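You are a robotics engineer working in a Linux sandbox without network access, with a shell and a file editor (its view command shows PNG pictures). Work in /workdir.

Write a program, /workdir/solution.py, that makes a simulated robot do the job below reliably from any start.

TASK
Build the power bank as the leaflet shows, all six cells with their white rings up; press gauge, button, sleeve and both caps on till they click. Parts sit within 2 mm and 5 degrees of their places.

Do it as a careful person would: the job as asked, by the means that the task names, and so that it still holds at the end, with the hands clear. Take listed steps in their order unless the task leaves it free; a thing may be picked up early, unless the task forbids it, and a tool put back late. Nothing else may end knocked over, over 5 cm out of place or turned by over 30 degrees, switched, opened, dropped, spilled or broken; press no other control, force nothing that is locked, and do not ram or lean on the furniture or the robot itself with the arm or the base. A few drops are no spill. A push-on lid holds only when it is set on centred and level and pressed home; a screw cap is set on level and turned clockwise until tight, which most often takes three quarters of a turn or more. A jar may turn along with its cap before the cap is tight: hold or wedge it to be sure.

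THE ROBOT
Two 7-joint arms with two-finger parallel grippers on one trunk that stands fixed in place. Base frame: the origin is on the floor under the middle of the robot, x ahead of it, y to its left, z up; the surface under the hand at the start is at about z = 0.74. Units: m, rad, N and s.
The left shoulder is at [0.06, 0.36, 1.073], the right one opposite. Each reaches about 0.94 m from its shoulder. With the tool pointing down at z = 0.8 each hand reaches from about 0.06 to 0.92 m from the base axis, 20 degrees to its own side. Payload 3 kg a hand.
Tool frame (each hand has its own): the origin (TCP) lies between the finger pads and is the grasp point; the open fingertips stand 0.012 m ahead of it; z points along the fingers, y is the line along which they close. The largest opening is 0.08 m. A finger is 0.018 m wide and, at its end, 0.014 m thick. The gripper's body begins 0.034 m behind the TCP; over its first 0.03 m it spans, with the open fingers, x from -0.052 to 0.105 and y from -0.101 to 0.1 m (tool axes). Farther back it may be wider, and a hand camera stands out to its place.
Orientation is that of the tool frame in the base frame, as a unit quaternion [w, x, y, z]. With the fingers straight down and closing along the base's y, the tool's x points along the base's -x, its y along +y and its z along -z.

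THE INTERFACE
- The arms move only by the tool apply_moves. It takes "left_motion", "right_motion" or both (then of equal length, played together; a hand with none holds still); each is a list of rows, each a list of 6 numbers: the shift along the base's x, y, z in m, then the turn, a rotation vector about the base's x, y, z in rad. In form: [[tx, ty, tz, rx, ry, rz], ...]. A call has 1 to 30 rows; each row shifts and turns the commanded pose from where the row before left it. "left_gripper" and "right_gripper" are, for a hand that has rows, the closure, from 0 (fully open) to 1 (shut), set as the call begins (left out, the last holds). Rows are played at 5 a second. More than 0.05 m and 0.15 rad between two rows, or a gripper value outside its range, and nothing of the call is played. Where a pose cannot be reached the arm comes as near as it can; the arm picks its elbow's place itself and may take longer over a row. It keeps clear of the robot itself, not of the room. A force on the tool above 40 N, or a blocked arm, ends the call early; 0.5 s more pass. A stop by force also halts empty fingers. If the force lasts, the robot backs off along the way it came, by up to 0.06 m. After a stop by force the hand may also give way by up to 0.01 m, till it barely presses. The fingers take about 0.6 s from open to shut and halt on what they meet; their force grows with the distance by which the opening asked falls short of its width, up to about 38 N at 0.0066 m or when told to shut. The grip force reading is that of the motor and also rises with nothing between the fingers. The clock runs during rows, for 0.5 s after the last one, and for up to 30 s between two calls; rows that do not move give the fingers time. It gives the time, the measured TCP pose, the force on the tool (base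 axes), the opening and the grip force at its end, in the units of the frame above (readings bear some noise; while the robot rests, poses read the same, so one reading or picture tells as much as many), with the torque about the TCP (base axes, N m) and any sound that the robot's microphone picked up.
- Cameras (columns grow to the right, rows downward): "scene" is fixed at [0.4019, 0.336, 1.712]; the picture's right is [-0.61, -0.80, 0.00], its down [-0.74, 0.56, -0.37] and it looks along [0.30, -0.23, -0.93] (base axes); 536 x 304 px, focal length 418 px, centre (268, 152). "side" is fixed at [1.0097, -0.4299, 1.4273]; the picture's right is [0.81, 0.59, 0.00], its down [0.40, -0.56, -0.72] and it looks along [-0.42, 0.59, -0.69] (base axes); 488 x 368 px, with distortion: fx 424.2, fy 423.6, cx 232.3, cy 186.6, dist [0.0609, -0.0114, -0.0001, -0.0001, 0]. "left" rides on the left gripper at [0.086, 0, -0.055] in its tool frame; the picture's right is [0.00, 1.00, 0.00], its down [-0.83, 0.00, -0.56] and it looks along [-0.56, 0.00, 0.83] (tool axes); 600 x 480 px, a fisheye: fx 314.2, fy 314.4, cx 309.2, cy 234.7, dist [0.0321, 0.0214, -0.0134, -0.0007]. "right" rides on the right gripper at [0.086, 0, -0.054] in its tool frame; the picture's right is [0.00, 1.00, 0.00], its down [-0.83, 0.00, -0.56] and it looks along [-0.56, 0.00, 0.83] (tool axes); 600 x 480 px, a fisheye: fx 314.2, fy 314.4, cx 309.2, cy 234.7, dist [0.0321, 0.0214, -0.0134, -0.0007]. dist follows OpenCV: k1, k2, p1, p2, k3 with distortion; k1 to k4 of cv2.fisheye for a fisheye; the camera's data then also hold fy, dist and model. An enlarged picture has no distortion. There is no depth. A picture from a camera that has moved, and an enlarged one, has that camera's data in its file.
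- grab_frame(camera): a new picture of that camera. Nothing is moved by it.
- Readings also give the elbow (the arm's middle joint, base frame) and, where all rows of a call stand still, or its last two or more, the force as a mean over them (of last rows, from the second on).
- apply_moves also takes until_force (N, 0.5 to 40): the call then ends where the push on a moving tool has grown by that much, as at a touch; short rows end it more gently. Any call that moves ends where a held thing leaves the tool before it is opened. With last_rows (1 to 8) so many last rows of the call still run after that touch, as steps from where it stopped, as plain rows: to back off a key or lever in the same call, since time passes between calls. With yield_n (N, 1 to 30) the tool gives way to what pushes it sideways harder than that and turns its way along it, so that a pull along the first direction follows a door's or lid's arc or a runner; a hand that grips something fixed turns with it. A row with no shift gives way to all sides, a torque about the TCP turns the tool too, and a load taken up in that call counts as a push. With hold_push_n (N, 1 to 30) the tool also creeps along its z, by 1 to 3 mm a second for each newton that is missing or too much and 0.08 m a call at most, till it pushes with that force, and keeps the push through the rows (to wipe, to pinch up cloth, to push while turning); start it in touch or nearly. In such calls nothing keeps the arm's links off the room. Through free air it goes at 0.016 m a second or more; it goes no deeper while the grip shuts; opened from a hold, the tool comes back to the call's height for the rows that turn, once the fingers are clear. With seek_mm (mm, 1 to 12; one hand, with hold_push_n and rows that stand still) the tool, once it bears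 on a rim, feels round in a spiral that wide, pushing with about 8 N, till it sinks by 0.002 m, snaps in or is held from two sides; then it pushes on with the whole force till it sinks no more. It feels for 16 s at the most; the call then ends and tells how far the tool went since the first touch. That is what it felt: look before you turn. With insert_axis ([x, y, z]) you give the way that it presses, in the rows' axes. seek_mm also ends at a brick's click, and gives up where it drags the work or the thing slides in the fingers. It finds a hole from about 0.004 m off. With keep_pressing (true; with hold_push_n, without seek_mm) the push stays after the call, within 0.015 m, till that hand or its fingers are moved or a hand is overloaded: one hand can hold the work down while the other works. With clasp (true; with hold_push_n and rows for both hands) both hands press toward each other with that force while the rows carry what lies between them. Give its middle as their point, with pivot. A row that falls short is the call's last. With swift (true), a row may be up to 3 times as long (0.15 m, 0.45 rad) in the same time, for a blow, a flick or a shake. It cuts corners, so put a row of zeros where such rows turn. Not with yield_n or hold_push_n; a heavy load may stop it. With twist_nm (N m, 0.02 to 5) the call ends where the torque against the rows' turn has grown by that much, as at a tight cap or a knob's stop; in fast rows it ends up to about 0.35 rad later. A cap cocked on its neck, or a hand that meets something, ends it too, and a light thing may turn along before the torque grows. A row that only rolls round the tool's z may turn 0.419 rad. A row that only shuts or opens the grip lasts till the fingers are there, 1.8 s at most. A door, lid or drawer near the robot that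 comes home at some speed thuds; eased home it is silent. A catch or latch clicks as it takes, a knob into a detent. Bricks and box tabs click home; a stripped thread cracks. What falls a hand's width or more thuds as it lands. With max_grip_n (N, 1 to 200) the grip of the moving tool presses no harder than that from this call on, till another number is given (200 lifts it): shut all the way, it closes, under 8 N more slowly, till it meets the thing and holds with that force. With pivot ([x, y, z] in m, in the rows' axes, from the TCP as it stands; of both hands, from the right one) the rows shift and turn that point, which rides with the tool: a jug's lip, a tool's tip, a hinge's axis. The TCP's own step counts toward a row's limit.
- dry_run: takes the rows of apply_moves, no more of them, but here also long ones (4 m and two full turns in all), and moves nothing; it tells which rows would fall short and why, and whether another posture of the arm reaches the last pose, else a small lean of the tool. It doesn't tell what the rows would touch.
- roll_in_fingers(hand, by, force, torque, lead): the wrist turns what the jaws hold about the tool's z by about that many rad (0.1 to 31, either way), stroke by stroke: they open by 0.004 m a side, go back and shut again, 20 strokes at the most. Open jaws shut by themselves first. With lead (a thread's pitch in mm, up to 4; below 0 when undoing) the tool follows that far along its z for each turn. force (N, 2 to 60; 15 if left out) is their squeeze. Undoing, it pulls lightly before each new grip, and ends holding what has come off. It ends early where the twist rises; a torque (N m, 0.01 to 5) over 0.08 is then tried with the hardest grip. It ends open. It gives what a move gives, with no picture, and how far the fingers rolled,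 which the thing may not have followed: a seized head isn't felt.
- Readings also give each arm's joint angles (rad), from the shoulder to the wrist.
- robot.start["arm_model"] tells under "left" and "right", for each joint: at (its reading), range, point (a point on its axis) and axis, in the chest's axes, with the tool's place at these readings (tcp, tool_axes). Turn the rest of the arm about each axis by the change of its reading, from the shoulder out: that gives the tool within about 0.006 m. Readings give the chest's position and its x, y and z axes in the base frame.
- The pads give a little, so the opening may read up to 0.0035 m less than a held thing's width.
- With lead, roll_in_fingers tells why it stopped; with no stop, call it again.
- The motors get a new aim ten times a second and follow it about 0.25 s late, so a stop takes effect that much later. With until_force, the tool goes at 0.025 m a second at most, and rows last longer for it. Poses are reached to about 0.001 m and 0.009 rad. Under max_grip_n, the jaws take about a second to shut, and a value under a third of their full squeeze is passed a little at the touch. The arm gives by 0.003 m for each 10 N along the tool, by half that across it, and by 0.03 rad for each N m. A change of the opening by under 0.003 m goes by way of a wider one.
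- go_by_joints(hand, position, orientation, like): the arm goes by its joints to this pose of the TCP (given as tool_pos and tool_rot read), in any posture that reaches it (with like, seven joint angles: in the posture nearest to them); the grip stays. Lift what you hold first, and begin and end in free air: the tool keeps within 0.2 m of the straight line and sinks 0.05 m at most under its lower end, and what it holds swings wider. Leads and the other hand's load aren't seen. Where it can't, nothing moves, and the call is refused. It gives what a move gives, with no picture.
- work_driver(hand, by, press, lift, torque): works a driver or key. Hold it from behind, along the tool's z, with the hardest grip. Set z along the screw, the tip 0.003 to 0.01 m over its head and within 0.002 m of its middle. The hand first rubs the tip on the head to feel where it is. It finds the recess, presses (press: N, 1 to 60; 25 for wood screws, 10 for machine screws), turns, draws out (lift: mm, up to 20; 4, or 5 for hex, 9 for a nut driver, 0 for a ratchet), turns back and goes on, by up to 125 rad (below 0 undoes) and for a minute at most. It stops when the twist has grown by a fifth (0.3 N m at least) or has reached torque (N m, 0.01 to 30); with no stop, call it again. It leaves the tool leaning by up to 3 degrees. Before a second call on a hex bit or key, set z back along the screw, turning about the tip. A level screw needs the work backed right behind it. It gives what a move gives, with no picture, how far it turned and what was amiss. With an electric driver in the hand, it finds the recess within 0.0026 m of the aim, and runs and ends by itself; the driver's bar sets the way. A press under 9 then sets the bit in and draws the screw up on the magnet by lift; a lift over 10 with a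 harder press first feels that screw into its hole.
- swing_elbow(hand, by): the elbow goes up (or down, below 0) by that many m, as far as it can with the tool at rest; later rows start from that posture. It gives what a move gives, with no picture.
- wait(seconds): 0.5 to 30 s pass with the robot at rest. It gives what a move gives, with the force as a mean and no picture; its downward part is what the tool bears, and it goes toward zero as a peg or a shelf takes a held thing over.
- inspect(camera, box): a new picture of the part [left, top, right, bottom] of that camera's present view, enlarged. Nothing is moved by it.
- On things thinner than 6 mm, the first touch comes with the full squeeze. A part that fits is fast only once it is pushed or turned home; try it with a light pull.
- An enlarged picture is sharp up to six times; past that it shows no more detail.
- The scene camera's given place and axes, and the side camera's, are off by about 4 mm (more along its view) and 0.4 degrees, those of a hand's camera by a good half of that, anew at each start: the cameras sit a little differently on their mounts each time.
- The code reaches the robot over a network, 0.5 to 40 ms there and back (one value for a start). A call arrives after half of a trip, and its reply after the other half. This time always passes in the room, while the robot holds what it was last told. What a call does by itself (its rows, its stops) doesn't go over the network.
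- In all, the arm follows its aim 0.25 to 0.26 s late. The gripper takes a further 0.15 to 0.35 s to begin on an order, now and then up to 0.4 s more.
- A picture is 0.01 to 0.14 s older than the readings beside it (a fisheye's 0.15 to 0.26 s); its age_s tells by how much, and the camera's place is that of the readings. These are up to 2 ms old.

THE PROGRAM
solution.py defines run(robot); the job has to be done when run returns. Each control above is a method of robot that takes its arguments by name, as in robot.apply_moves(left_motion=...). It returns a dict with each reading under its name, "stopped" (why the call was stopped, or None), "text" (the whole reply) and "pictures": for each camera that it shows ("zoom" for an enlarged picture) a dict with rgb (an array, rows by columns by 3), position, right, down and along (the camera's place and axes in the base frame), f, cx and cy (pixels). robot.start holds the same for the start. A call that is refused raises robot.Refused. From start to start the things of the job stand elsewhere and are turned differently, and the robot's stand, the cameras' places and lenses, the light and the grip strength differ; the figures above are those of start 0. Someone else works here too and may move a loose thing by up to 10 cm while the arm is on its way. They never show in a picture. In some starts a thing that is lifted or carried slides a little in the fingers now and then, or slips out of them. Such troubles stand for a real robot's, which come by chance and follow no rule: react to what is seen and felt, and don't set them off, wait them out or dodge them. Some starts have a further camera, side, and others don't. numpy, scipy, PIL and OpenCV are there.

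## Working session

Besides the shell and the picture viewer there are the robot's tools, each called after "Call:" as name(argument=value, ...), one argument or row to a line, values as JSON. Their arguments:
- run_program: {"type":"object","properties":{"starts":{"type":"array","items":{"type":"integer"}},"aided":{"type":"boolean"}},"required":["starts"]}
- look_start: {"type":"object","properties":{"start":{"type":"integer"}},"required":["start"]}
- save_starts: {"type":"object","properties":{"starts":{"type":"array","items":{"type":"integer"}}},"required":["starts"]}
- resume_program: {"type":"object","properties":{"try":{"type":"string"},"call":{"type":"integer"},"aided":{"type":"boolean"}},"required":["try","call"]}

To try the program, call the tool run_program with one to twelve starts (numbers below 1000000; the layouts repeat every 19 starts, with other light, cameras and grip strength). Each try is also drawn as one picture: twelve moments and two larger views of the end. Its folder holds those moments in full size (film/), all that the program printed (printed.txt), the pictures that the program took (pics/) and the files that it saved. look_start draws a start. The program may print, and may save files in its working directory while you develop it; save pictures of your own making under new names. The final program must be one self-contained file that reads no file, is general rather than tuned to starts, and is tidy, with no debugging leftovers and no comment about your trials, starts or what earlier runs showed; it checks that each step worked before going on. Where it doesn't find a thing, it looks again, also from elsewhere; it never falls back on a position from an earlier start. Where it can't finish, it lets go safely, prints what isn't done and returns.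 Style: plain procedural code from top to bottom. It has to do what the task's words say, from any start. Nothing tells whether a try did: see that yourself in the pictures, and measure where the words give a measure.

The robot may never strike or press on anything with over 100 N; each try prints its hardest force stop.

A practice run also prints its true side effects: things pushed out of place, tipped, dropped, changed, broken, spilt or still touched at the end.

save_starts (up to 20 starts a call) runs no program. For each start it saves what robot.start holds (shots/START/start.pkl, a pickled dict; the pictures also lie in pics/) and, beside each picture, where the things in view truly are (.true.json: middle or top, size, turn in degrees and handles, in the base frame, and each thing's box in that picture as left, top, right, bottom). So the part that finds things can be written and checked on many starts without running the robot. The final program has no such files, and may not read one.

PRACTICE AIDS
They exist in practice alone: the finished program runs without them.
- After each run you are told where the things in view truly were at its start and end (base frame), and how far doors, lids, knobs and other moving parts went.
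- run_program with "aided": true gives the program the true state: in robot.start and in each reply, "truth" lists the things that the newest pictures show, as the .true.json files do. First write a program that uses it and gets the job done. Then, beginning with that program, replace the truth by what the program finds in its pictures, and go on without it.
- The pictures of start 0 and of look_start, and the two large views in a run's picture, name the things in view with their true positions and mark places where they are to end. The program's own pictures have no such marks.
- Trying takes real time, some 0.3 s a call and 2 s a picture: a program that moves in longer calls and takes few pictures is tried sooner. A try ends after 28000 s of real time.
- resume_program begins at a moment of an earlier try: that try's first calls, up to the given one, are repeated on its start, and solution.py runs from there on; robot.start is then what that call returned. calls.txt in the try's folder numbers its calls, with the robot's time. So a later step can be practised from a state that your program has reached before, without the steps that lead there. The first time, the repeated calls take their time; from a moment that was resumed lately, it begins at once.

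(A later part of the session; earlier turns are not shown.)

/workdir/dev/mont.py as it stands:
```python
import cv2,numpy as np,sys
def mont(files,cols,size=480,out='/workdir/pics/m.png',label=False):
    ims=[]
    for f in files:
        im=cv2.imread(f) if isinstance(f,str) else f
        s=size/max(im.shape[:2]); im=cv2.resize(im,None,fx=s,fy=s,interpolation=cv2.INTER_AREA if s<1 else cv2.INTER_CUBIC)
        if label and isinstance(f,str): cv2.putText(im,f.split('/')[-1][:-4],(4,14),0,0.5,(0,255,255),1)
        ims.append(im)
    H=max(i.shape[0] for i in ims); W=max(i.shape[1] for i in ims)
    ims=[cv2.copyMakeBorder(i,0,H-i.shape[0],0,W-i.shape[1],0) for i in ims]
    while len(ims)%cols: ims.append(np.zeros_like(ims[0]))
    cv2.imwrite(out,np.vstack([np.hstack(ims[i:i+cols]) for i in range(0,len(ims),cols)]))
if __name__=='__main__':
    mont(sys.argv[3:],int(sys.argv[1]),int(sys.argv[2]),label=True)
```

```bash
cd /workdir && cat src/p6*
```

```text
# ---------------------------------------------------------------- planning how to take a thing and where to put it

def sides(width, length, height):
    return [(0, y, height, 90, width) for y in (0, -18, 18)] + [(0, 0, height, 0, length)]


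# Where each part can be pinched: the point, the yaw of the fingers (0: closing along its y), and its width there.
PINCHES = {
    "foot": sides(48, 69, 7), "green": sides(44, 65, 1), "grey": sides(44, 65, 6), "red": sides(44, 65, 5),
    "yellow": sides(43, 64, 1), "top cap": sides(52.2, 73.2, 5), "sleeve": sides(52.3, 73.3, 72) + [(0, 0, 40, 90, 52.3)],
    "cell": [(0, 0, height, 0, 18.3) for height in (10, 32, 55)],
    "blue": [(0, 23, 8, 90, 15.4), (0, 23, 8, 0, 8), (0, 0, 1, 90, 43)],
    "gauge": [(0, 0, 5, 90, 26), (0, 0, 5, 0, 12)],
    "button": [(0, 0, 5, 0, 10)],
    "dust cap": [(0, 0, 13, 90, 12), (0, 0, 13, 0, 4), (0, 0, 8, 90, 19), (0, 0, 8, 0, 12)],
}
# The tilts (degrees) at which a part can be let go: from those up to 45 it falls upright, at the others it lies.
RELEASES = {"cell": (0, 90), "sleeve": (0, 15, 90), "gauge": (0, 15, 30, 90, 118), "button": (0, 15, 28, 90, 118),
            "dust cap": (0, 7, 62, 90, 117)}
HALF_TURN = pose(rotation=yawed(np.pi))
PAD_POINTS = grid(np.arange(-8.25, 9, 1.5), [0], np.arange(-3.75, 12, 1.5)) * MM
TIGHT, ROOMY, PASSING = 3 * MM, 6 * MM, 13 * MM


def is_round(thing):
    return KINDS[thing["name"]][1] == 0


def loose_things():
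    return [thing for thing in without(STATE["things"], *STATE["stack"]) if thing["name"] not in SQUARELY]


def upright_grip(x, y, tips, yaw, width, cost=0.0):
    """A grip from above: the tool's pose in the part's frame, with the fingertips at that height."""
    frame = pose(np.array([x, y, tips + 12]) * MM, yawed(np.radians(yaw)) @ DOWN)
    return {"tool": frame, "centre": frame[:3, 3], "width": width * MM, "cost": cost}


@lru_cache(maxsize=None)
def pinches_of(name):
    """All grips at a part's pinches, leaning or not, that get enough of it between the pads, grouped by their direction."""
    shape, groups = SHAPES[name], []
    points = some(shape["cloud"], 400)
    offsets = grid(np.arange(-8, 9, 2), [0], np.arange(-14, -3, 0.75)) * MM
    for *centre, yaw, width in PINCHES[name]:
        for lean in np.arange(48) * np.pi / 24:
            rotation = yawed(np.radians(yaw)) @ turn([0, lean, 0]) @ DOWN
            places = np.array(centre) * MM + offsets @ rotation.T
            pads = places[:, None] + (PAD_POINTS + [0, (width / 2 - 0.6) * MM, 0]) @ rotation.T
            area = 2.25 * np.sum(stuff(shape, pads) > 0, 1)
            local, boxes = (points - places[:, None]) @ rotation, gripper_boxes((width + 2) * MM)
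            fine, fine_deeper = [(area > 8) & (box_distance(boxes, local - [0, 0, deeper]).min(1) > 0.4 * MM)
                                 for deeper in (0, 0.9 * MM)]
            costs = 1.4 - np.sqrt(np.minimum(area / 150, 1)) + 20 * np.abs(offsets[:, 0]) + 0.4 * ~fine_deeper \
                + (width > 62) + norm(np.array(centre[:2])) / 60
            groups.append((np.array(centre) * MM, width * MM, rotation, places[fine], offsets[fine, 0], costs[fine]))
    return groups


def leaning_grips(thing, upward):
    """Grips that keep the fingers off the table, both as the thing lies and with that direction of it up.

    For each direction these are the best grip, the best that clears a tray's edge, and those set off to either side.
    """
    ups, grips = np.array([thing["pose"][2, :3], upward]), []
    floors = (thing["shape"]["cloud"] @ ups.T).min(0)
    for centre, width, rotation, places, offsets, costs in pinches_of(thing["name"]):
        if (ups @ rotation[:, 2]).max() < -0.17 and len(places):
            tips = grid([-9, 9], np.array([-1, 1]) * (width / MM / 2 + 17), [12]) * MM @ rotation.T
            clearance = ((places[:, None] + tips) @ ups.T - floors).min(1)
            costs = costs - np.minimum(clearance.min(1) / (6 * MM), 0.4)
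            choices = [(clearance.min(1) > 0.45 * MM) & (clearance[:, 0] > rise) & side
                       for rise in (0, 5.6 * MM) for side in (True, offsets < -3 * MM, offsets > 3 * MM)]
            grips += [{"tool": pose(places[best], rotation), "centre": centre, "width": width, "cost": costs[best]}
                      for best in {np.argmin(costs + 9 * ~choice) for choice in choices if choice.any()}]
    return grips


def opening_for(width, margin):
    return min(0.08, width + 2 * margin)


@lru_cache(maxsize=200)
def gripper_points(width, margin):
    """Points on the gripper, open for that width, and on the way that its fingers close; each with the room it needs."""
    boxes, points = gripper_boxes(opening_for(width, margin)), []
    boxes[:3, 0, 1] = width / 2
    for number, (low, high) in enumerate(boxes):
        box = grid(*[np.linspace(a, b, int((b - a) / (5 * MM if number < 2 else 14 * MM)) + 2) for a, b in zip(low, high)])
        box = box[((box == low) | (box == high)).any(1)]
        room = np.full((len(box), 1), 0.35 * MM if number == 0 else 1.2 * margin)
        points += [np.c_[box, room], np.c_[box * [1, -1, 1], room]]
    return np.vstack(points)


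def headroom(heights, frames, points):
    """For each tool pose, how far the points stay over the heights, beyond the room that they need."""
    if len(frames) > 400:
        return np.r_[headroom(heights, frames[:400], points), headroom(heights, frames[400:], points)]
    placed = frames[:, :3].astype(np.float32) @ np.r_[points[:, :3].T, np.ones((1, len(points)))].astype(np.float32)
    return (placed[:, 2] - points[:, 3] - heights_at(heights, placed.swapaxes(1, 2))).min(1)


def wrist_room(hand, frames, maps):
    points = wrist_points(hand, frames)
    return (points[..., 2] - WRIST_RADIUS - heights_at(maps["wrist"], points)).min(1)


def tray_corners():
    return np.vstack([corners(thing) for thing in STATE["things"] if "tray" in thing["name"]])


def obstacles(things):
    """Maps of the heights over which the fingers, with either margin, and the wrist have to stay."""
    heights = ground(things)
    maps = {margin: widened(heights, spread) for margin, spread in ((TIGHT, TIGHT / 2), (ROOMY, ROOMY), (PASSING, PASSING))}
    heights[:ground_cells(tray_corners() - 0.07)[:, 0].min()] = 0
    return maps | dict(wrist=cv2.dilate(heights, np.ones((round(2 * WRIST_RADIUS / GROUND_PITCH) + 1,) * 2)))


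def pose_costs(hand, frames, width, maps):
    """How awkward each tool pose is, infinite where it is out of reach or the gripper would hit something.

    Also gives the margin by which the fingers may open there.
    """
    costs = np.maximum(strain(hand, frames), strain(hand, frames + pose([0, 0, 0.07]) - np.eye(4)))
    fine, margins = np.isfinite(costs) & (wrist_room(hand, frames, maps) > 0), np.zeros(len(frames))
    sight = np.c_[np.linspace([25, 0, -3], [86, 0, -70], 8) * MM, np.zeros(8)]
    for margin, extra in ((TIGHT, sight[:0]), (ROOMY, sight)):
        for points in (gripper_points(width, margin)[::23], np.vstack([gripper_points(width, margin), extra])):
            fine[fine] = headroom(maps[margin], frames[fine], points) > 0
        margins[fine] = margin
    outward = unit((frames[:, :3, 3] - SHOULDER[hand]) * [1, 1, 0])
    costs += 3 * (1 + frames[:, 2, 2]) + (margins < ROOMY) + 0.1 * np.sum(frames[:, :3, 0] * outward, 1)
    for failed_hand, failed, weight in STATE["failures"]:
        alike = (norm(frames[:, :3, 3] - failed[:3, 3]) < 0.02) & (np.sum(frames[:, :3, :3] * failed[:3, :3], (1, 2)) > 2.8)
        costs += weight * alike * (hand == failed_hand)
    return np.where(margins > 0, costs, np.inf), margins


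def picks(thing, grips, maps, twists=(0,)):
    """The ways to take a thing with one of the grips, the best first.

    The fingers may come down turned against a standing thing: by one of the twists, or by any angle if it is round.
    """
    standing, found = abs(thing["pose"][2, 2]) > 0.95, []
    angles = np.array([0] if not standing else np.arange(24) * np.pi / 12 if is_round(thing) else twists)
    askew, turns = (angles != 0) & (not is_round(thing)), np.array([pose(rotation=yawed(angle)) for angle in angles])
    for width in {grip["width"] for grip in grips}:
        group = [dict(grip, tool=grip["tool"] @ flip) for grip in grips if grip["width"] == width for flip in (np.eye(4), HALF_TURN)]
        axes = [pose(grip["centre"] * (not is_round(thing))) for grip in group]
        spins = np.array([axis @ turns @ inverse(axis) for axis in axes])
        frames = thing["pose"] @ spins @ np.array([grip["tool"] for grip in group])[:, None]
        for hand in HANDS:
            costs, margins = [each.reshape(len(group), -1) for each in pose_costs(hand, frames.reshape(-1, 4, 4), width, maps)]
            costs[:, askew] += np.where((margins[:, askew] == ROOMY) & (width < 0.06), 1.5, np.inf)
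            found += [{"thing": thing, "hand": hand, "grip": grip, "spin": spins[row, best], "margin": margins[row, best],
                       "cost": costs[row, best] + grip["cost"] + 0.2 * (hand != STATE["hand"])}
                      for row, (grip, best) in enumerate(zip(group, costs.argmin(1))) if np.isfinite(costs[row, best])]
    return sorted(found, key=lambda pick: pick["cost"])


def transfers(ways, goals, goal_costs, maps):
    """The ways to take a thing, each completed by those of the goals that it can be brought to, the best first."""
    plans = []
    for pick in ways:
        if len(plans) < 150 and len(goals):
            costs, margins = pose_costs(pick["hand"], goals @ pick["grip"]["tool"], pick["grip"]["width"], maps)
            costs += goal_costs + pick["cost"]
            plans += [dict(pick, goal=goals[best], put_margin=margins[best], cost=costs[best])
                      for best in np.argsort(costs)[:10] if np.isfinite(costs[best])]
    return sorted(plans, key=lambda plan: plan["cost"])


def member(name):
    return next(thing for thing in STATE["stack"] if thing["name"] == name)


def insertions(step, thing, things, base=None):
    """The ways to take a thing from where it lies straight to its seat."""
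    if tilt_of(thing["pose"]) > 0.35 or "seats" not in step:
        return []
    base, others = base or member(step["base"]), without(things, thing)
    goals = base["pose"] @ step["seats"]
    if thing["name"] == "top cap":
        goals = goals[goals[:, :3, 1] @ member("blue")["pose"][:3, 1] > 0]
    plans = transfers(picks(thing, step["grips"], obstacles(others)), goals, 0, obstacles(without(others, *STATE["stack"])))
    return [dict(plan, seat=inverse(base["pose"]) @ plan["goal"]) for plan in plans]


def distances_from(mask):
    return cv2.distanceTransform((~mask).astype(np.uint8), cv2.DIST_L2, 5) * GROUND_PITCH


def free_places(thing, upward, things, keep_from):
    """Poses, with that direction of the thing up, on free and flat places that both arms reach well; and their costs."""
    heights, lying = ground(without(things, thing)), resting(thing["name"], turn(swing(upward, UP)), 0)
    outline, highs = np.vstack([cloud(lying)[::3], corners(lying)]) * [1, 1, 0], widened(heights, 4.5 * MM)
    hull = cv2.convexHull(ground_cells(tray_corners())[:, ::-1].astype(np.int32))
    area = cv2.fillConvexPoly(np.zeros(GROUND_SIZE, np.uint8), hull, 1)
    free = distances_from((widened(heights, GROUND_PITCH) > heights + MM) | (heights > TABLE_Z + 6 * MM) | (area == 0))
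    places = (grid(*map(np.arange, GROUND_SIZE)).reshape(*GROUND_SIZE, 2) + 0.5) * GROUND_PITCH + GROUND_LOW
    reach = np.maximum(*[norm(places - SHOULDER[hand][:2]) for hand in HANDS])
    costs = 12 * np.maximum(reach - 0.72, 0) + 15 * np.maximum(norm(outline).max() + 0.03 - free, 0) \
        + 10 * np.maximum(0.125 - distances_from(heights > TABLE_Z + 0.035), 0)
    for point, distance in keep_from + [(place, 0.05) for name, place in STATE["mistakes"] if name == "place"]:
        costs += 60 * np.maximum(distance - norm(places - point[:2]), 0)
    costs[free < np.ptp(outline[:, :2], axis=0).min() / 2] = np.inf
    goals, goal_costs = [], []
    for number in range(24):
        cell = np.unravel_index(costs.argmin(), GROUND_SIZE)
        for yaw in (np.arange(12) + number % 2 / 2) * np.pi / 6 if np.isfinite(costs[cell]) and len(goals) < 100 else []:
            frame = pose([*places[cell], heights[cell]], yawed(yaw))
            if heights_at(highs, out_of(frame, outline)).max() < heights_at(heights, out_of(frame, outline)).min() + MM:
                goals.append(frame @ lying["pose"])
                goal_costs.append(costs[cell])
        costs[norm(places - places[cell]) < 0.03 + len(goals) * 0.4 * MM] = np.inf
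    return np.array(goals), np.array(goal_costs)


def releases(thing):
    return RELEASES.get(thing["name"], (0, 15, 30, 45))[:None if tilt_of(thing["pose"]) > 0.15 else 1]


def stagings(thing, things, tilt, keep_from):
    """The ways to set a thing down on a free place with that tilt (degrees), the best first."""
    up, plans, maps = thing["pose"][2, :3], [], obstacles(without(things, thing))
    for way in [unit(up * [1, 1, 0])] if up[2] > -0.94 or not tilt else np.vstack([np.eye(3)[:2], -np.eye(3)[:2]]):
        upward = np.sin(np.radians(tilt)) * way + np.cos(np.radians(tilt)) * UP
        ways = picks(thing, leaning_grips(thing, upward), maps, (0, -0.3, 0.3))
        plans += transfers(ways, *free_places(thing, upward, things, keep_from), maps) if ways else []
    return sorted(plans, key=lambda plan: plan["cost"])


def settled(thing, frame):
    """The thing as it comes to rest when it is let go in that pose."""
    thing = dict(thing, pose=frame)
    if tilt_of(frame) > 0.8:
        return thing
    return dict(thing, pose=pose([*middle(thing)[:2], cloud(thing)[:, 2].min()], yawed(yaw_of(frame))))


def distinct(plans, weight):
    """The first of these plans for each goal; a turn counts with that weight against a shift."""
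    kept = []
    for plan in plans:
        if all(norm(((plan["goal"] - each["goal"]) * [weight, weight, weight, 1]).ravel()) > 0.03 for each in kept):
            kept.append(plan)
    return kept


def step_nearer(step, thing, things, tilts):
    """A transfer to a free place after which the thing can go to its seat, or at least lies nearer to upright."""
    others, now = without(things, thing), np.degrees(tilt_of(thing["pose"]))
    keep_from = room_for_later_parts(things) if "next" in step else []
    for tilt in tilts:
        plans = distinct(stagings(thing, things, tilt, keep_from), 0.1)[:12]
        for plan in plans:
            later = settled(thing, plan["goal"])
            if tilt > 45:
                leads_on = tilt < now - 20 or step_nearer(step, later, others, [each for each in tilts if each < tilt - 20])
            elif "next" in step:
                leads_on = plan["cost"] < plans[0]["cost"] + 1.5 and any(
                    insertions(step["next"], each, others, later) for each in others if each["name"] == step["next"]["name"])
            else:
                leads_on = insertions(step, later, others)
            if leads_on:
                return plan
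        if plans and tilt <= 45 and "next" in step:
            return plans[0]
    return None


def points_over(upper, lower):
    points = cloud(upper)
    over = (stuff(lower["shape"], into(lower["pose"], points[:, None] - np.arange(1, 60)[:, None] * 0.8 * MM * UP)) > 0).any(1)
    return np.sum(over & (points[:, 2] > heights_at(ground([lower]), points) - MM))


def is_covered(thing, things):
    """Whether another loose thing lies on or over this one."""
    return any(points_over(each, thing) > max(12, points_over(thing, each))
               for each in without(things, thing, *STATE["stack"]) if each["name"] not in SQUARELY
               and norm(middle(each) - middle(thing)) < each["shape"]["radius"] + thing["shape"]["radius"])


def room_for_later_parts(things):
    """Places, each with a distance, from which the power bank has to keep for the hand to get at the later parts."""
    places = [(middle(thing), 0.09) for thing in things if thing["name"] not in (*SQUARELY, "foot", "green", "grey", "cell")]
    return places + [(out_of(thing["pose"], np.array([0, y, 0])), distance) for thing in things if thing["name"] == "yellow"
                     for y, distance in ((-0.075, 0.095), (-0.04, 0.1), (0, 0.115), (0.04, 0.1), (0.075, 0.095))]


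def plan_among(step, targets, things):
    """The best next transfer of one of the targets, if these were all the things: to its seat, or else nearer to that."""
    targets = [thing for thing in targets if not is_covered(thing, things)]
    seatings = [plan for thing in targets for plan in insertions(step, thing, things)[:1]]
    for thing in sorted(targets, key=lambda each: -tilt_of(each["pose"])):
        tilts = releases(thing) if not seatings else [0] if tilt_of(thing["pose"]) > 0.35 else []
        plan = step_nearer(step, thing, things, tilts)
        if plan:
            return plan
    return min(seatings, key=lambda plan: plan["cost"] - 0.5 * ("views" in plan["thing"]), default=None)


def clearing(step, targets):
    """A transfer of a thing that is in the way of the targets or of their seat, to where it no longer is; or None."""
    things, places = STATE["things"], np.array([middle(thing) for thing in targets + STATE["stack"][:1]])
    in_the_way = sorted(without(loose_things(), targets[0]),
                        key=lambda thing: norm(places - middle(thing)).min() - 2 * cloud(thing)[:, 2].max())[:6]
    if not plan_among(step, targets, without(things, *in_the_way)):
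        return None
    for thing in in_the_way[::-1]:
        if len(in_the_way) > 1 and plan_among(step, targets, without(things, *without(in_the_way, thing))):
            in_the_way = without(in_the_way, thing)
    for thing in [each for each in in_the_way if not is_covered(each, things)]:
        keep_from = [(place, 0.11 + thing["shape"]["radius"]) for place in places]
        for tilt in releases(thing):
            for plan in distinct(stagings(thing, things, tilt, keep_from), 0.01)[:4]:
                if plan_among(step, targets, without(things, *in_the_way) + [settled(thing, plan["goal"])]):
                    return plan
    return None


def next_transfer(step, targets):
    """The next transfer for a step: of one of the targets, or else of a thing that is in the way; or None."""
    for thing in loose_things():
        if is_round(thing) and abs(thing["pose"][2, 2]) <= 0.95:
            thing["pose"] = thing["pose"] @ pose(rotation=yawed(np.arctan2(thing["pose"][2, 1], thing["pose"][2, 0])))
        if thing["name"] == "sleeve" and thing["pose"][2, 2] < -0.5:
            thing["pose"] = turned_over(thing, (180, 0, 0))
    return plan_among(step, targets, STATE["things"]) or clearing(step, targets)
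```

```bash
cd /workdir && cat src/p4*; cat dev/n4.py dev/lib.py dev/ed.py
```

```text
# ---------------------------------------------------------------- fitting shapes to pictures

RAY_STEPS = 0.5 - 0.5 * np.cos(np.pi * (np.arange(72) + 0.7) / 72.4)
EDGE_BINS = np.arange(-9, 10)
EDGE_KERNEL = np.exp(-0.5 * ((EDGE_BINS[2:-2, None] - np.arange(-40, 41) / 4) / 1.1) ** 2).astype(np.float32)
EDGE_MIX = np.array([[1 / 3, 1 / 3, 1 / 3], [1.2, -1.2, 0], [0.7, 0.7, -1.4]], np.float32).T

# How far a pose may be off before a fit: along x, y and z, then about them. The last two are in the tool's axes.
LOOSE = (10 * MM, 10 * MM, 5 * MM, 0.2, 0.2, 0.3)
NEAR = (4 * MM, 4 * MM, 1 * MM, 0.05, 0.05, 0.1)
LEVEL = (10 * MM, 10 * MM, 0.02 * MM, 0.0005, 0.0005, 0.3)
STEADY = (1 * MM, 1 * MM, 0.05 * MM, 0.001, 0.001, 0.02)
ASKEW = (2 * MM, 2 * MM, 3 * MM, 0.1, 0.1, 0.05)
IN_GRIP = (0.7 * MM, 0.4 * MM, 0.3 * MM, 0.015, 0.025, 0.02)
SLID = (4 * MM, 0.4 * MM, 4 * MM, 0.03, 0.15, 0.03)

HUES = {"table": (166, 40, 0.06), "green": (178, 16, 0.24), "purple": (-70, 24, 0.11), "red": (33, 14, 0.38),
        "yellow": (82, 12, 0.36), "blue": (-112, 17, 0.27), "orange": (62, 13, 0.33), "teal": (-150, 18, 0.22),
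        "pink": (10, 15, 0.14)}
CHROMA = np.array([[1, -1, 0] / np.sqrt(2), [1, 1, -2] / np.sqrt(6)], np.float32).T


def colour_table():
    """How much each colour looks like each of COLOURS, by its two chroma values and its brightness."""
    a, b, light = grid(np.arange(-96, 97) / 64, np.arange(-96, 97) / 64, np.arange(-12, 4) / 4).T
    hue, depth = np.arctan2(b, a), np.hypot(a, b)
    plain = 1 / (1 + (depth / 0.14) ** 4)
    looks = {"air": np.ones(len(a)), "black": plain * np.clip(-light / 0.9, 0.3, 1), "metal": 0.5 + plain / 2,
             "grey": plain * np.clip(-light / 0.3, 0.4, 1), "white": np.clip(1.7 + light, 0, 1) / (1 + (depth / 0.08) ** 4)}
    for name, (centre, width, least) in HUES.items():
        looks[name] = np.exp(-(wrapped(hue - np.radians(centre)) / np.radians(width)) ** 4) * depth ** 4 / (depth ** 4 + least ** 4)
    looks["table"] = looks["table"] * (1 - looks["green"]) * np.clip(2.2 + light, 0, 1)
    return (255 * np.array([looks[name] for name in COLOURS])).astype(np.uint8)


LOOKS = colour_table()


def colour_codes(view, colours):
    """The columns of LOOKS for colours of this view."""
    if "light" not in view:
        view["light"] = np.log(np.quantile(view["rgb"][::8, ::8, 1], 0.9) + 10)
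    logs = np.log(colours) - STATE["white"].get(view["hand"], 0)
    chroma = np.clip(logs @ CHROMA * 64 + 96.5, 0, 192).astype(int)
    return (chroma[..., 0] * 193 + chroma[..., 1]) * 16 + np.clip((logs.mean(-1) - view["light"]) * 4 + 12.5, 0, 15).astype(int)


def camera_of(view):
    return view["tool"] @ STATE["mount"][view["hand"]]


def pixels_of(view, points):
    local = into(camera_of(view), points)
    return view["centre"] + view["f"] * local[..., :2] / np.maximum(local[..., 2:], 1e-3)


def framed(view, pixels):
    return ((pixels > 3) & (pixels < np.array(view["rgb"].shape[1::-1]) - 4)).all(-1)


def sample(view, pixels, level=0):
    """The picture's colours at these pixels, a little above zero, from a copy halved that many times."""
    if "pyramid" not in view:
        view["pyramid"] = [cv2.GaussianBlur((view["rgb"].astype(np.uint16) + 10) * 128, (0, 0), 0.8)]
    while len(view["pyramid"]) <= level:
        view["pyramid"].append(cv2.pyrDown(view["pyramid"][-1]))
    where = (pixels / 2 ** level).astype(np.float32).reshape(len(pixels), -1, 2)
    found = cv2.remap(view["pyramid"][level], where, None, cv2.INTER_LINEAR, borderMode=cv2.BORDER_REPLICATE)
    return found.reshape(*pixels.shape[:-1], 3).astype(np.float32) / 128


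def crossing(low, high, start, spans, reach):
    """Where lines from a start enter and leave a box, in shares of their spans."""
    near, far = (low - start) / (spans + 1e-12), (high - start) / (spans + 1e-12)
    near, far = np.minimum(near, far).T, np.maximum(near, far).T
    return np.maximum(np.maximum(near[0], near[1]), np.maximum(near[2], 0)), \
        np.minimum(np.minimum(far[0], far[1]), np.minimum(far[2], reach))


def first_met(thing, eye, points, reach=1.0):
    """The colour that each line from the eye meets first in the thing, going that many times as far as its point."""
    start = into(thing["pose"], eye)
    spans = into(thing["pose"], points) - start
    enter, leave = crossing(*thing["shape"]["corners"][[0, -1]], start, spans, reach)
    near, met = enter < leave, np.zeros(len(points), int)
    if near.any():
        parts = enter[near, None] + (leave - enter)[near, None] * RAY_STEPS
        found = stuff(thing["shape"], np.moveaxis(start[:, None, None] + parts * spans[near].T[..., None], 0, 2))
        met[near] = found[np.arange(len(found)), np.argmax(found > 0, 1)]
    return met


def in_sight(view, points, things):
    """Which points lie within the picture, hidden neither by the things nor by the fingers."""
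    seen, eye = framed(view, pixels_of(view, points)), camera_of(view)[:3, 3]
    if not seen.any():
        return seen
    centre = points[seen].mean(0)
    extent, ahead = norm(points[seen] - centre).max(), unit(centre - eye)
    for thing in things:
        offset = middle(thing) - eye
        if seen.any() and norm(offset - ahead * (offset @ ahead)) < extent + thing["shape"]["radius"]:
            seen[seen] = first_met(thing, eye, points[seen]) == 0
    start = into(view["tool"], eye)
    spans = into(view["tool"], points) - start
    for low, high in gripper_boxes(view["gap"])[:4]:
        for side in ([1, 1, 1], [1, -1, 1]):
            enter, leave = crossing(low - 0.7 * MM, high + 0.7 * MM, start * side, spans * side, 1.0)
            seen &= enter > leave
    return seen


def finger_marks(view):
    ends = np.array(FINGER_EDGES) * MM + [0, view["gap"] / 2, 0]
    ends = np.vstack([ends, ends * [1, -1, 1]])
    marks = np.array([(start + part * (end - start), unit(end - start))
                      for start, end in ends for part in np.linspace(0.1, 0.9, 20)])
    return marks[framed(view, pixels_of(view, marks[:, 0]))]


def edge_marks_from(thing, eye):
    """The thing's edge points as seen from there, with their directions and the ways into the air, in its own frame."""
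    posts = thing["shape"]["posts"]
    to_eye = into(thing["pose"], eye)[:2] - posts[:, :2]
    graze = np.arccos(np.minimum(posts[:, 3] / norm(to_eye), 1))
    angles = np.arctan2(to_eye[:, 1], to_eye[:, 0]) + posts[:, 6] * graze
    ways = np.c_[np.cos(angles), np.sin(angles), np.zeros(len(posts))]
    upright = np.stack([posts[:, :3] + posts[:, 3:4] * ways, np.tile(UP, (len(posts), 1)), ways], 1)
    return np.vstack([thing["shape"]["rims"], upright[(ways[:, :2] * posts[:, 4:6] >= 0).all(1) & (graze > 0.3)]])


def edge_marks(thing, view, others=(), every=1):
    """The visible edge points of a thing and their directions, in its own frame."""
    if thing["name"] == "fingers":
        return finger_marks(view)
    marks = edge_marks_from(thing, camera_of(view)[:3, 3])[::every]
    lifted = out_of(thing["pose"], marks[:, 0] + 2.5 * thing["shape"]["pitch"] * marks[:, 2])
    return marks[in_sight(view, lifted, [thing] + without(others, thing)), :2]


def edge_lines(frame, marks, view):
    """For edge marks: their places in the camera's frame, their pixels and the normals of their edges there."""
    relative = inverse(camera_of(view)) @ frame
    local, along = out_of(relative, marks[:, 0]), marks[:, 1] @ relative[:3, :3].T
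    flat = local[:, :2] / local[:, 2:]
    runs = unit(along[:, :2] - flat * along[:, 2:])
    return local, view["centre"] + view["f"] * flat, np.c_[-runs[:, 1], runs[:, 0]]


def edge_sides(thing, marks, view):
    """The colours that should show on the two sides of each marked edge; 0 where the thing itself doesn't show."""
    if thing["name"] == "fingers":
        return np.zeros((2, len(marks)), int)
    local, _, normals = edge_lines(thing["pose"], marks, view)
    step = np.c_[normals, np.zeros(len(marks))] * np.maximum(0.4 * MM, 1.5 * local[:, 2:] / view["f"])
    camera = camera_of(view)
    return np.array([first_met(thing, camera[:3, 3], out_of(camera, local + side * step), 3) for side in (-1, 1)])


def side_match(codes, sides):
    """How well the colours on both sides of each place of a profile fit those that should show there."""
    match = 1.0
    for way, own, beyond in ((-1, *sides), (1, *sides[::-1])):
        foreign = (own == 0) & (beyond >= COLOURS.index("green"))
        looks = np.where(foreign[:, None], 255 - LOOKS[beyond[:, None], codes], LOOKS[own[:, None], codes]) / 255
        near, far = [looks[:, np.clip(np.arange(2, len(EDGE_BINS) - 2) + way * bins, 0, len(EDGE_BINS) - 1)] for bins in (2, 4)]
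        match = match * (0.3 + 0.7 * np.maximum(near, 0.8 * far))
    return match


def edge_peaks(thing, marks, sides, view, step, centre):
    """Looks across each marked edge in steps of that length for the picture's edges.

    Gives their strengths, their places in steps, and how many steps each mark moves with a shift
    of the thing and with a turn about that centre.
    """
    local, pixels, normals = edge_lines(thing["pose"], marks, view)
    stride = np.maximum(step * view["f"] / local[:, 2], 0.6)
    level = int(np.clip(np.log2(np.median(stride) / 0.8), 0, 4))
    profile = sample(view, pixels[:, None] + EDGE_BINS[:, None] * (normals * stride[:, None])[:, None], level)
    slope = norm((profile[:, 2:] - profile[:, :-2]) / profile.mean(1, keepdims=True) @ EDGE_MIX)
    before, at, after = slope[:, :-2], slope[:, 1:-1], slope[:, 2:]
    contrast = norm(np.log(profile[:, 3:-1] / profile[:, 1:-3]) @ EDGE_MIX)
    strengths = ((at > before) & (at >= after)) * np.clip(np.sqrt(contrast) / 0.35 - 0.4, 0, 1.6)
    strengths *= side_match(colour_codes(view, profile), sides)
    places = EDGE_BINS[2:-2] + np.clip(0.5 * (before - after) / np.minimum(before - 2 * at + after, -1e-6), -0.5, 0.5)
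    camera = camera_of(view)
    gradient = np.c_[normals, -np.sum(normals * local[:, :2], 1) / local[:, 2]] @ camera[:3, :3].T
    rates = np.c_[gradient, np.cross(out_of(camera, local) - centre, gradient)]
    return strengths, places, norm(marks[:, 1:2]), rates * (view["f"] / local[:, 2] / stride)[:, None]


def best_change(strengths, places, trust, rates, prior, expected, tries):
    """The change of pose that lays the marks on the strongest edges, sought from several beginnings."""
    support, pull = strengths @ EDGE_KERNEL, (strengths * places) @ EDGE_KERNEL
    share, firsts = trust[:, 0] * min(1, 150 / trust.sum()), np.arange(len(rates)) * 81
    weight = share[:, None] / (support + 0.5)
    support, weight, pull = [each.astype(np.float32).ravel() for each in (support, weight * support, weight * pull)]
    spread = np.linalg.cholesky(np.linalg.inv(rates.T @ rates / len(rates) + 4 * prior))
    changes = RANDOM.normal(size=(tries, 6)) * np.linspace(0, 1.6, tries)[:, None] @ spread.T
    products = (rates[:, :, None] * rates[:, None]).reshape(-1, 36)
    for _ in range(7):
        bins = np.clip(changes @ (4 * rates.T) + 40.5, 0, 80).astype(int) + firsts
        certainty = (weight.take(bins) @ products).reshape(-1, 6, 6)
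        changes = np.linalg.solve(certainty + prior, (pull.take(bins) @ rates + prior @ expected)[..., None])[..., 0]
    found = support.take(bins)
    strain = np.sum((changes - expected) @ prior * (changes - expected), 1) / 2
    best = np.argmax(found @ share - strain)
    return changes[best], float(np.minimum(found[best], 1) @ share / share.sum())


def refine(group, views, radii, others=(), slack=LOOSE, axes=np.eye(3), every=1, tries=40):
    """Fits a rigid group of things to the pictures and gives the share of its visible edges that they confirm.

    Each radius (mm) is one round of search. The slack tells how far the pose may be off, along and about the axes.
    """
    prior = np.kron(np.eye(2), axes.T) / np.array(slack)[:, None]
    moved, score, group[0]["marks"] = np.zeros(6), 0.0, 0.0
    for number, radius in enumerate(radii):
        if number % 2 == 0:
            sights = [(thing, edge_marks(thing, view, group + without(others, *group), every), view)
                      for thing in group for view in views]
            sights = [(thing, marks, edge_sides(thing, marks, view), view)
                      for thing, marks, view in sights if len(marks) * every >= 12]
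        if not sights:
            return 0.0
        centre = middle(group[0])
        peaks = [np.vstack(each) for each in zip(*[edge_peaks(*sight, radius * MM / 6, centre) for sight in sights])]
        change, score = best_change(*peaks, prior.T @ prior, -moved, tries)
        rotation = turn(change[3:])
        for thing in group:
            thing["pose"] = pose(centre + change[:3] - rotation @ centre, rotation) @ thing["pose"]
        group[0]["marks"] = peaks[2].sum()
        moved += change
    return score


def fit_mount(hand, views):
    """Where the camera sees the open fingers, sought from several beginnings; and how well they show there."""
    views, fits = [dict(view, tool=np.eye(4), gap=0.08) for view in views], []
    for start in sorted(grid(*[[0, -3.5 * MM, 3.5 * MM]] * 3), key=norm):
        fingers = {"name": "fingers", "pose": pose(start), "shape": {"middle": np.zeros(3)}}
        score = refine([fingers], views, (7, 5, 3, 1.5, 0.7, 0.4), slack=[2.5 * MM] * 3 + [0.003] * 3, tries=150)
        fits.append((score, fingers["pose"]))
        if len(fits) > 2 and max(score for score, _ in fits) > 0.7:
            break
    return max(fits, key=lambda fit: fit[0])


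def calibrate(hand):
    """Corrects the camera's mount by where it sees the open fingers; if they show badly, it turns to another background."""
    fits = []
    for yaw in (0, 0.7, -0.7):
        move(hand, [[HOME[hand] @ pose(rotation=yawed(yaw))]], opening=0.08)
        fits.append(fit_mount(hand, [shoot(hand, out_of(tool(hand), grid([-12, 12], [34 * side, 58 * side], [-9, 14]) * MM))
                                     for side in (-1, 1)]))
        if fits[-1][0] > 0.65:
            break
    STATE["mount"][hand] = inverse(max(fits, key=lambda fit: fit[0])[1]) @ STATE["mount"][hand]


exec(open('/workdir/dev/lib.py').read())
no=load_state('032_start92',585)
red=[t for t in STATE['things'] if t['name']=='red'][0]
things=STATE['things']; maps=obstacles(without(things,red))
leaf=[t for t in things if t['name']=='leaflet'][0]
print(np.round(corners(leaf),3))
maps2=obstacles(without(things,red,leaf))
seen=set()
for g in leaning_grips(red,UP):
  for flip in (np.eye(4),HALF_TURN):
    F=(red['pose']@g['tool']@flip)[None]; hand='left'
    s=max(strain(hand,F)[0],strain(hand,shifted(F[0],0.07*UP)))
    fl,wr,fo=arm_shape(hand,F); along,ahead,across=F[...,:3,2],-F[...,:3,0],fl-wr
    roll = wrapped(0.785 - SIDE[hand] * np.arctan2(np.sum(np.cross(across, ahead) * along, -1), np.sum(across * ahead, -1)))
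    d=norm(wr-SHOULDER[hand])[0]
    if d<0.745:
        w=g['width']
        print('w%.0f'%(w*1e3),desc(F[0]@pose(rotation=DOWN)),'d %.3f roll %.2f strain %.1f'%(d,roll[0],s),'wrist %.0f'%(wrist_room(hand,F,maps)[0]*1e3),'head %.1f'%(headroom(maps[TIGHT],F,gripper_points(w,TIGHT))[0]*1e3),'noleaf %.1f'%(headroom(maps2[TIGHT],F,gripper_points(w,TIGHT))[0]*1e3))
import os; os.environ["OPENBLAS_NUM_THREADS"]="1"
import glob,pickle,json,sys,time
for _f in sorted(glob.glob('/workdir/src/p*.py')): exec(compile(open(_f).read(),_f,'exec'))
exec(open('/workdir/dev/hooks.py').read())
sys.path.insert(0,'/workdir/dev'); from mont import mont
def load_survey(path):
    d=pickle.load(open(path,'rb'))
    STATE.update(shift={h:np.zeros(3) for h in HANDS},mount={h:d['mount'][h].copy() for h in HANDS},given_mount=d['mount'])
    return d
def load_view(f):
    m=json.load(open(f[:-4]+'.json')); T=pose(m['tp'],np.array(m['tR'])); C=camera_frame(m); h=m['hand']
    if 'mount' not in STATE: STATE.update(shift={h:np.zeros(3) for h in HANDS},mount={},given_mount={})
    if h not in STATE['mount']: STATE['mount'][h]=STATE['given_mount'][h]=inverse(T)@C
    return dict(rgb=np.ascontiguousarray(cv2.imread(f)[:,:,::-1]),f=m['f'],centre=np.array([m['cx'],m['cy']]),hand=h,gap=m['gap'],tool=C@inverse(STATE['given_mount'][h]))
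def load_pkl(f):
    d=pickle.load(open(f,'rb')); STATE.update(mount=d["mount"],given_mount=d["given"],white={h:np.array([.1,.02,-.12]) for h in HANDS})
    return d['view'],[new_thing(n,P) for n,P in d['poses']]
def show(ims,cols,size):
    for i,im in enumerate(ims): cv2.imwrite('/tmp/i%d.png'%i,im)
    os.system('python3 /workdir/dev/mont.py %d %d '%(cols,size)+' '.join('/tmp/i%d.png'%i for i in range(len(ims))))
def survey_of(s):
    f=(glob.glob('/workdir/runs/018_start%d/survey.pkl'%(s+19))+glob.glob('/workdir/runs/016_start%d/survey.pkl'%s))[0]
    d=pickle.load(open(f,'rb')); STATE.update(mount={h:d['mount'][h].copy() for h in HANDS},given_mount=d.get("given",d["mount"]),white={},mistakes=[])
    return [v for v in d['V'] if not v.get('cal')],d['truth']
def load_state(run,n):
    S,no=pickle.load(open('/workdir/runs/%s/state%d.pkl'%(run,n),'rb')); STATE.clear(); STATE.update(S)
    for t in STATE['things']+STATE['stack']: t['shape']=new_thing(t['name'],None)['shape']
    return no
def sub(path, old, new):
    path='/workdir/src/'+{'3':'p3_arms','4':'p4_fit','5':'p5_find','6':'p6_plan','7':'p7_act','8':'p8_run','2':'p2_shapes','1':'p1_geometry'}[path]+'.py'
    s = open(path).read()
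    assert s.count(old) == 1, (path, s.count(old), old[:60])
    open(path, 'w').write(s.replace(old, new))
```

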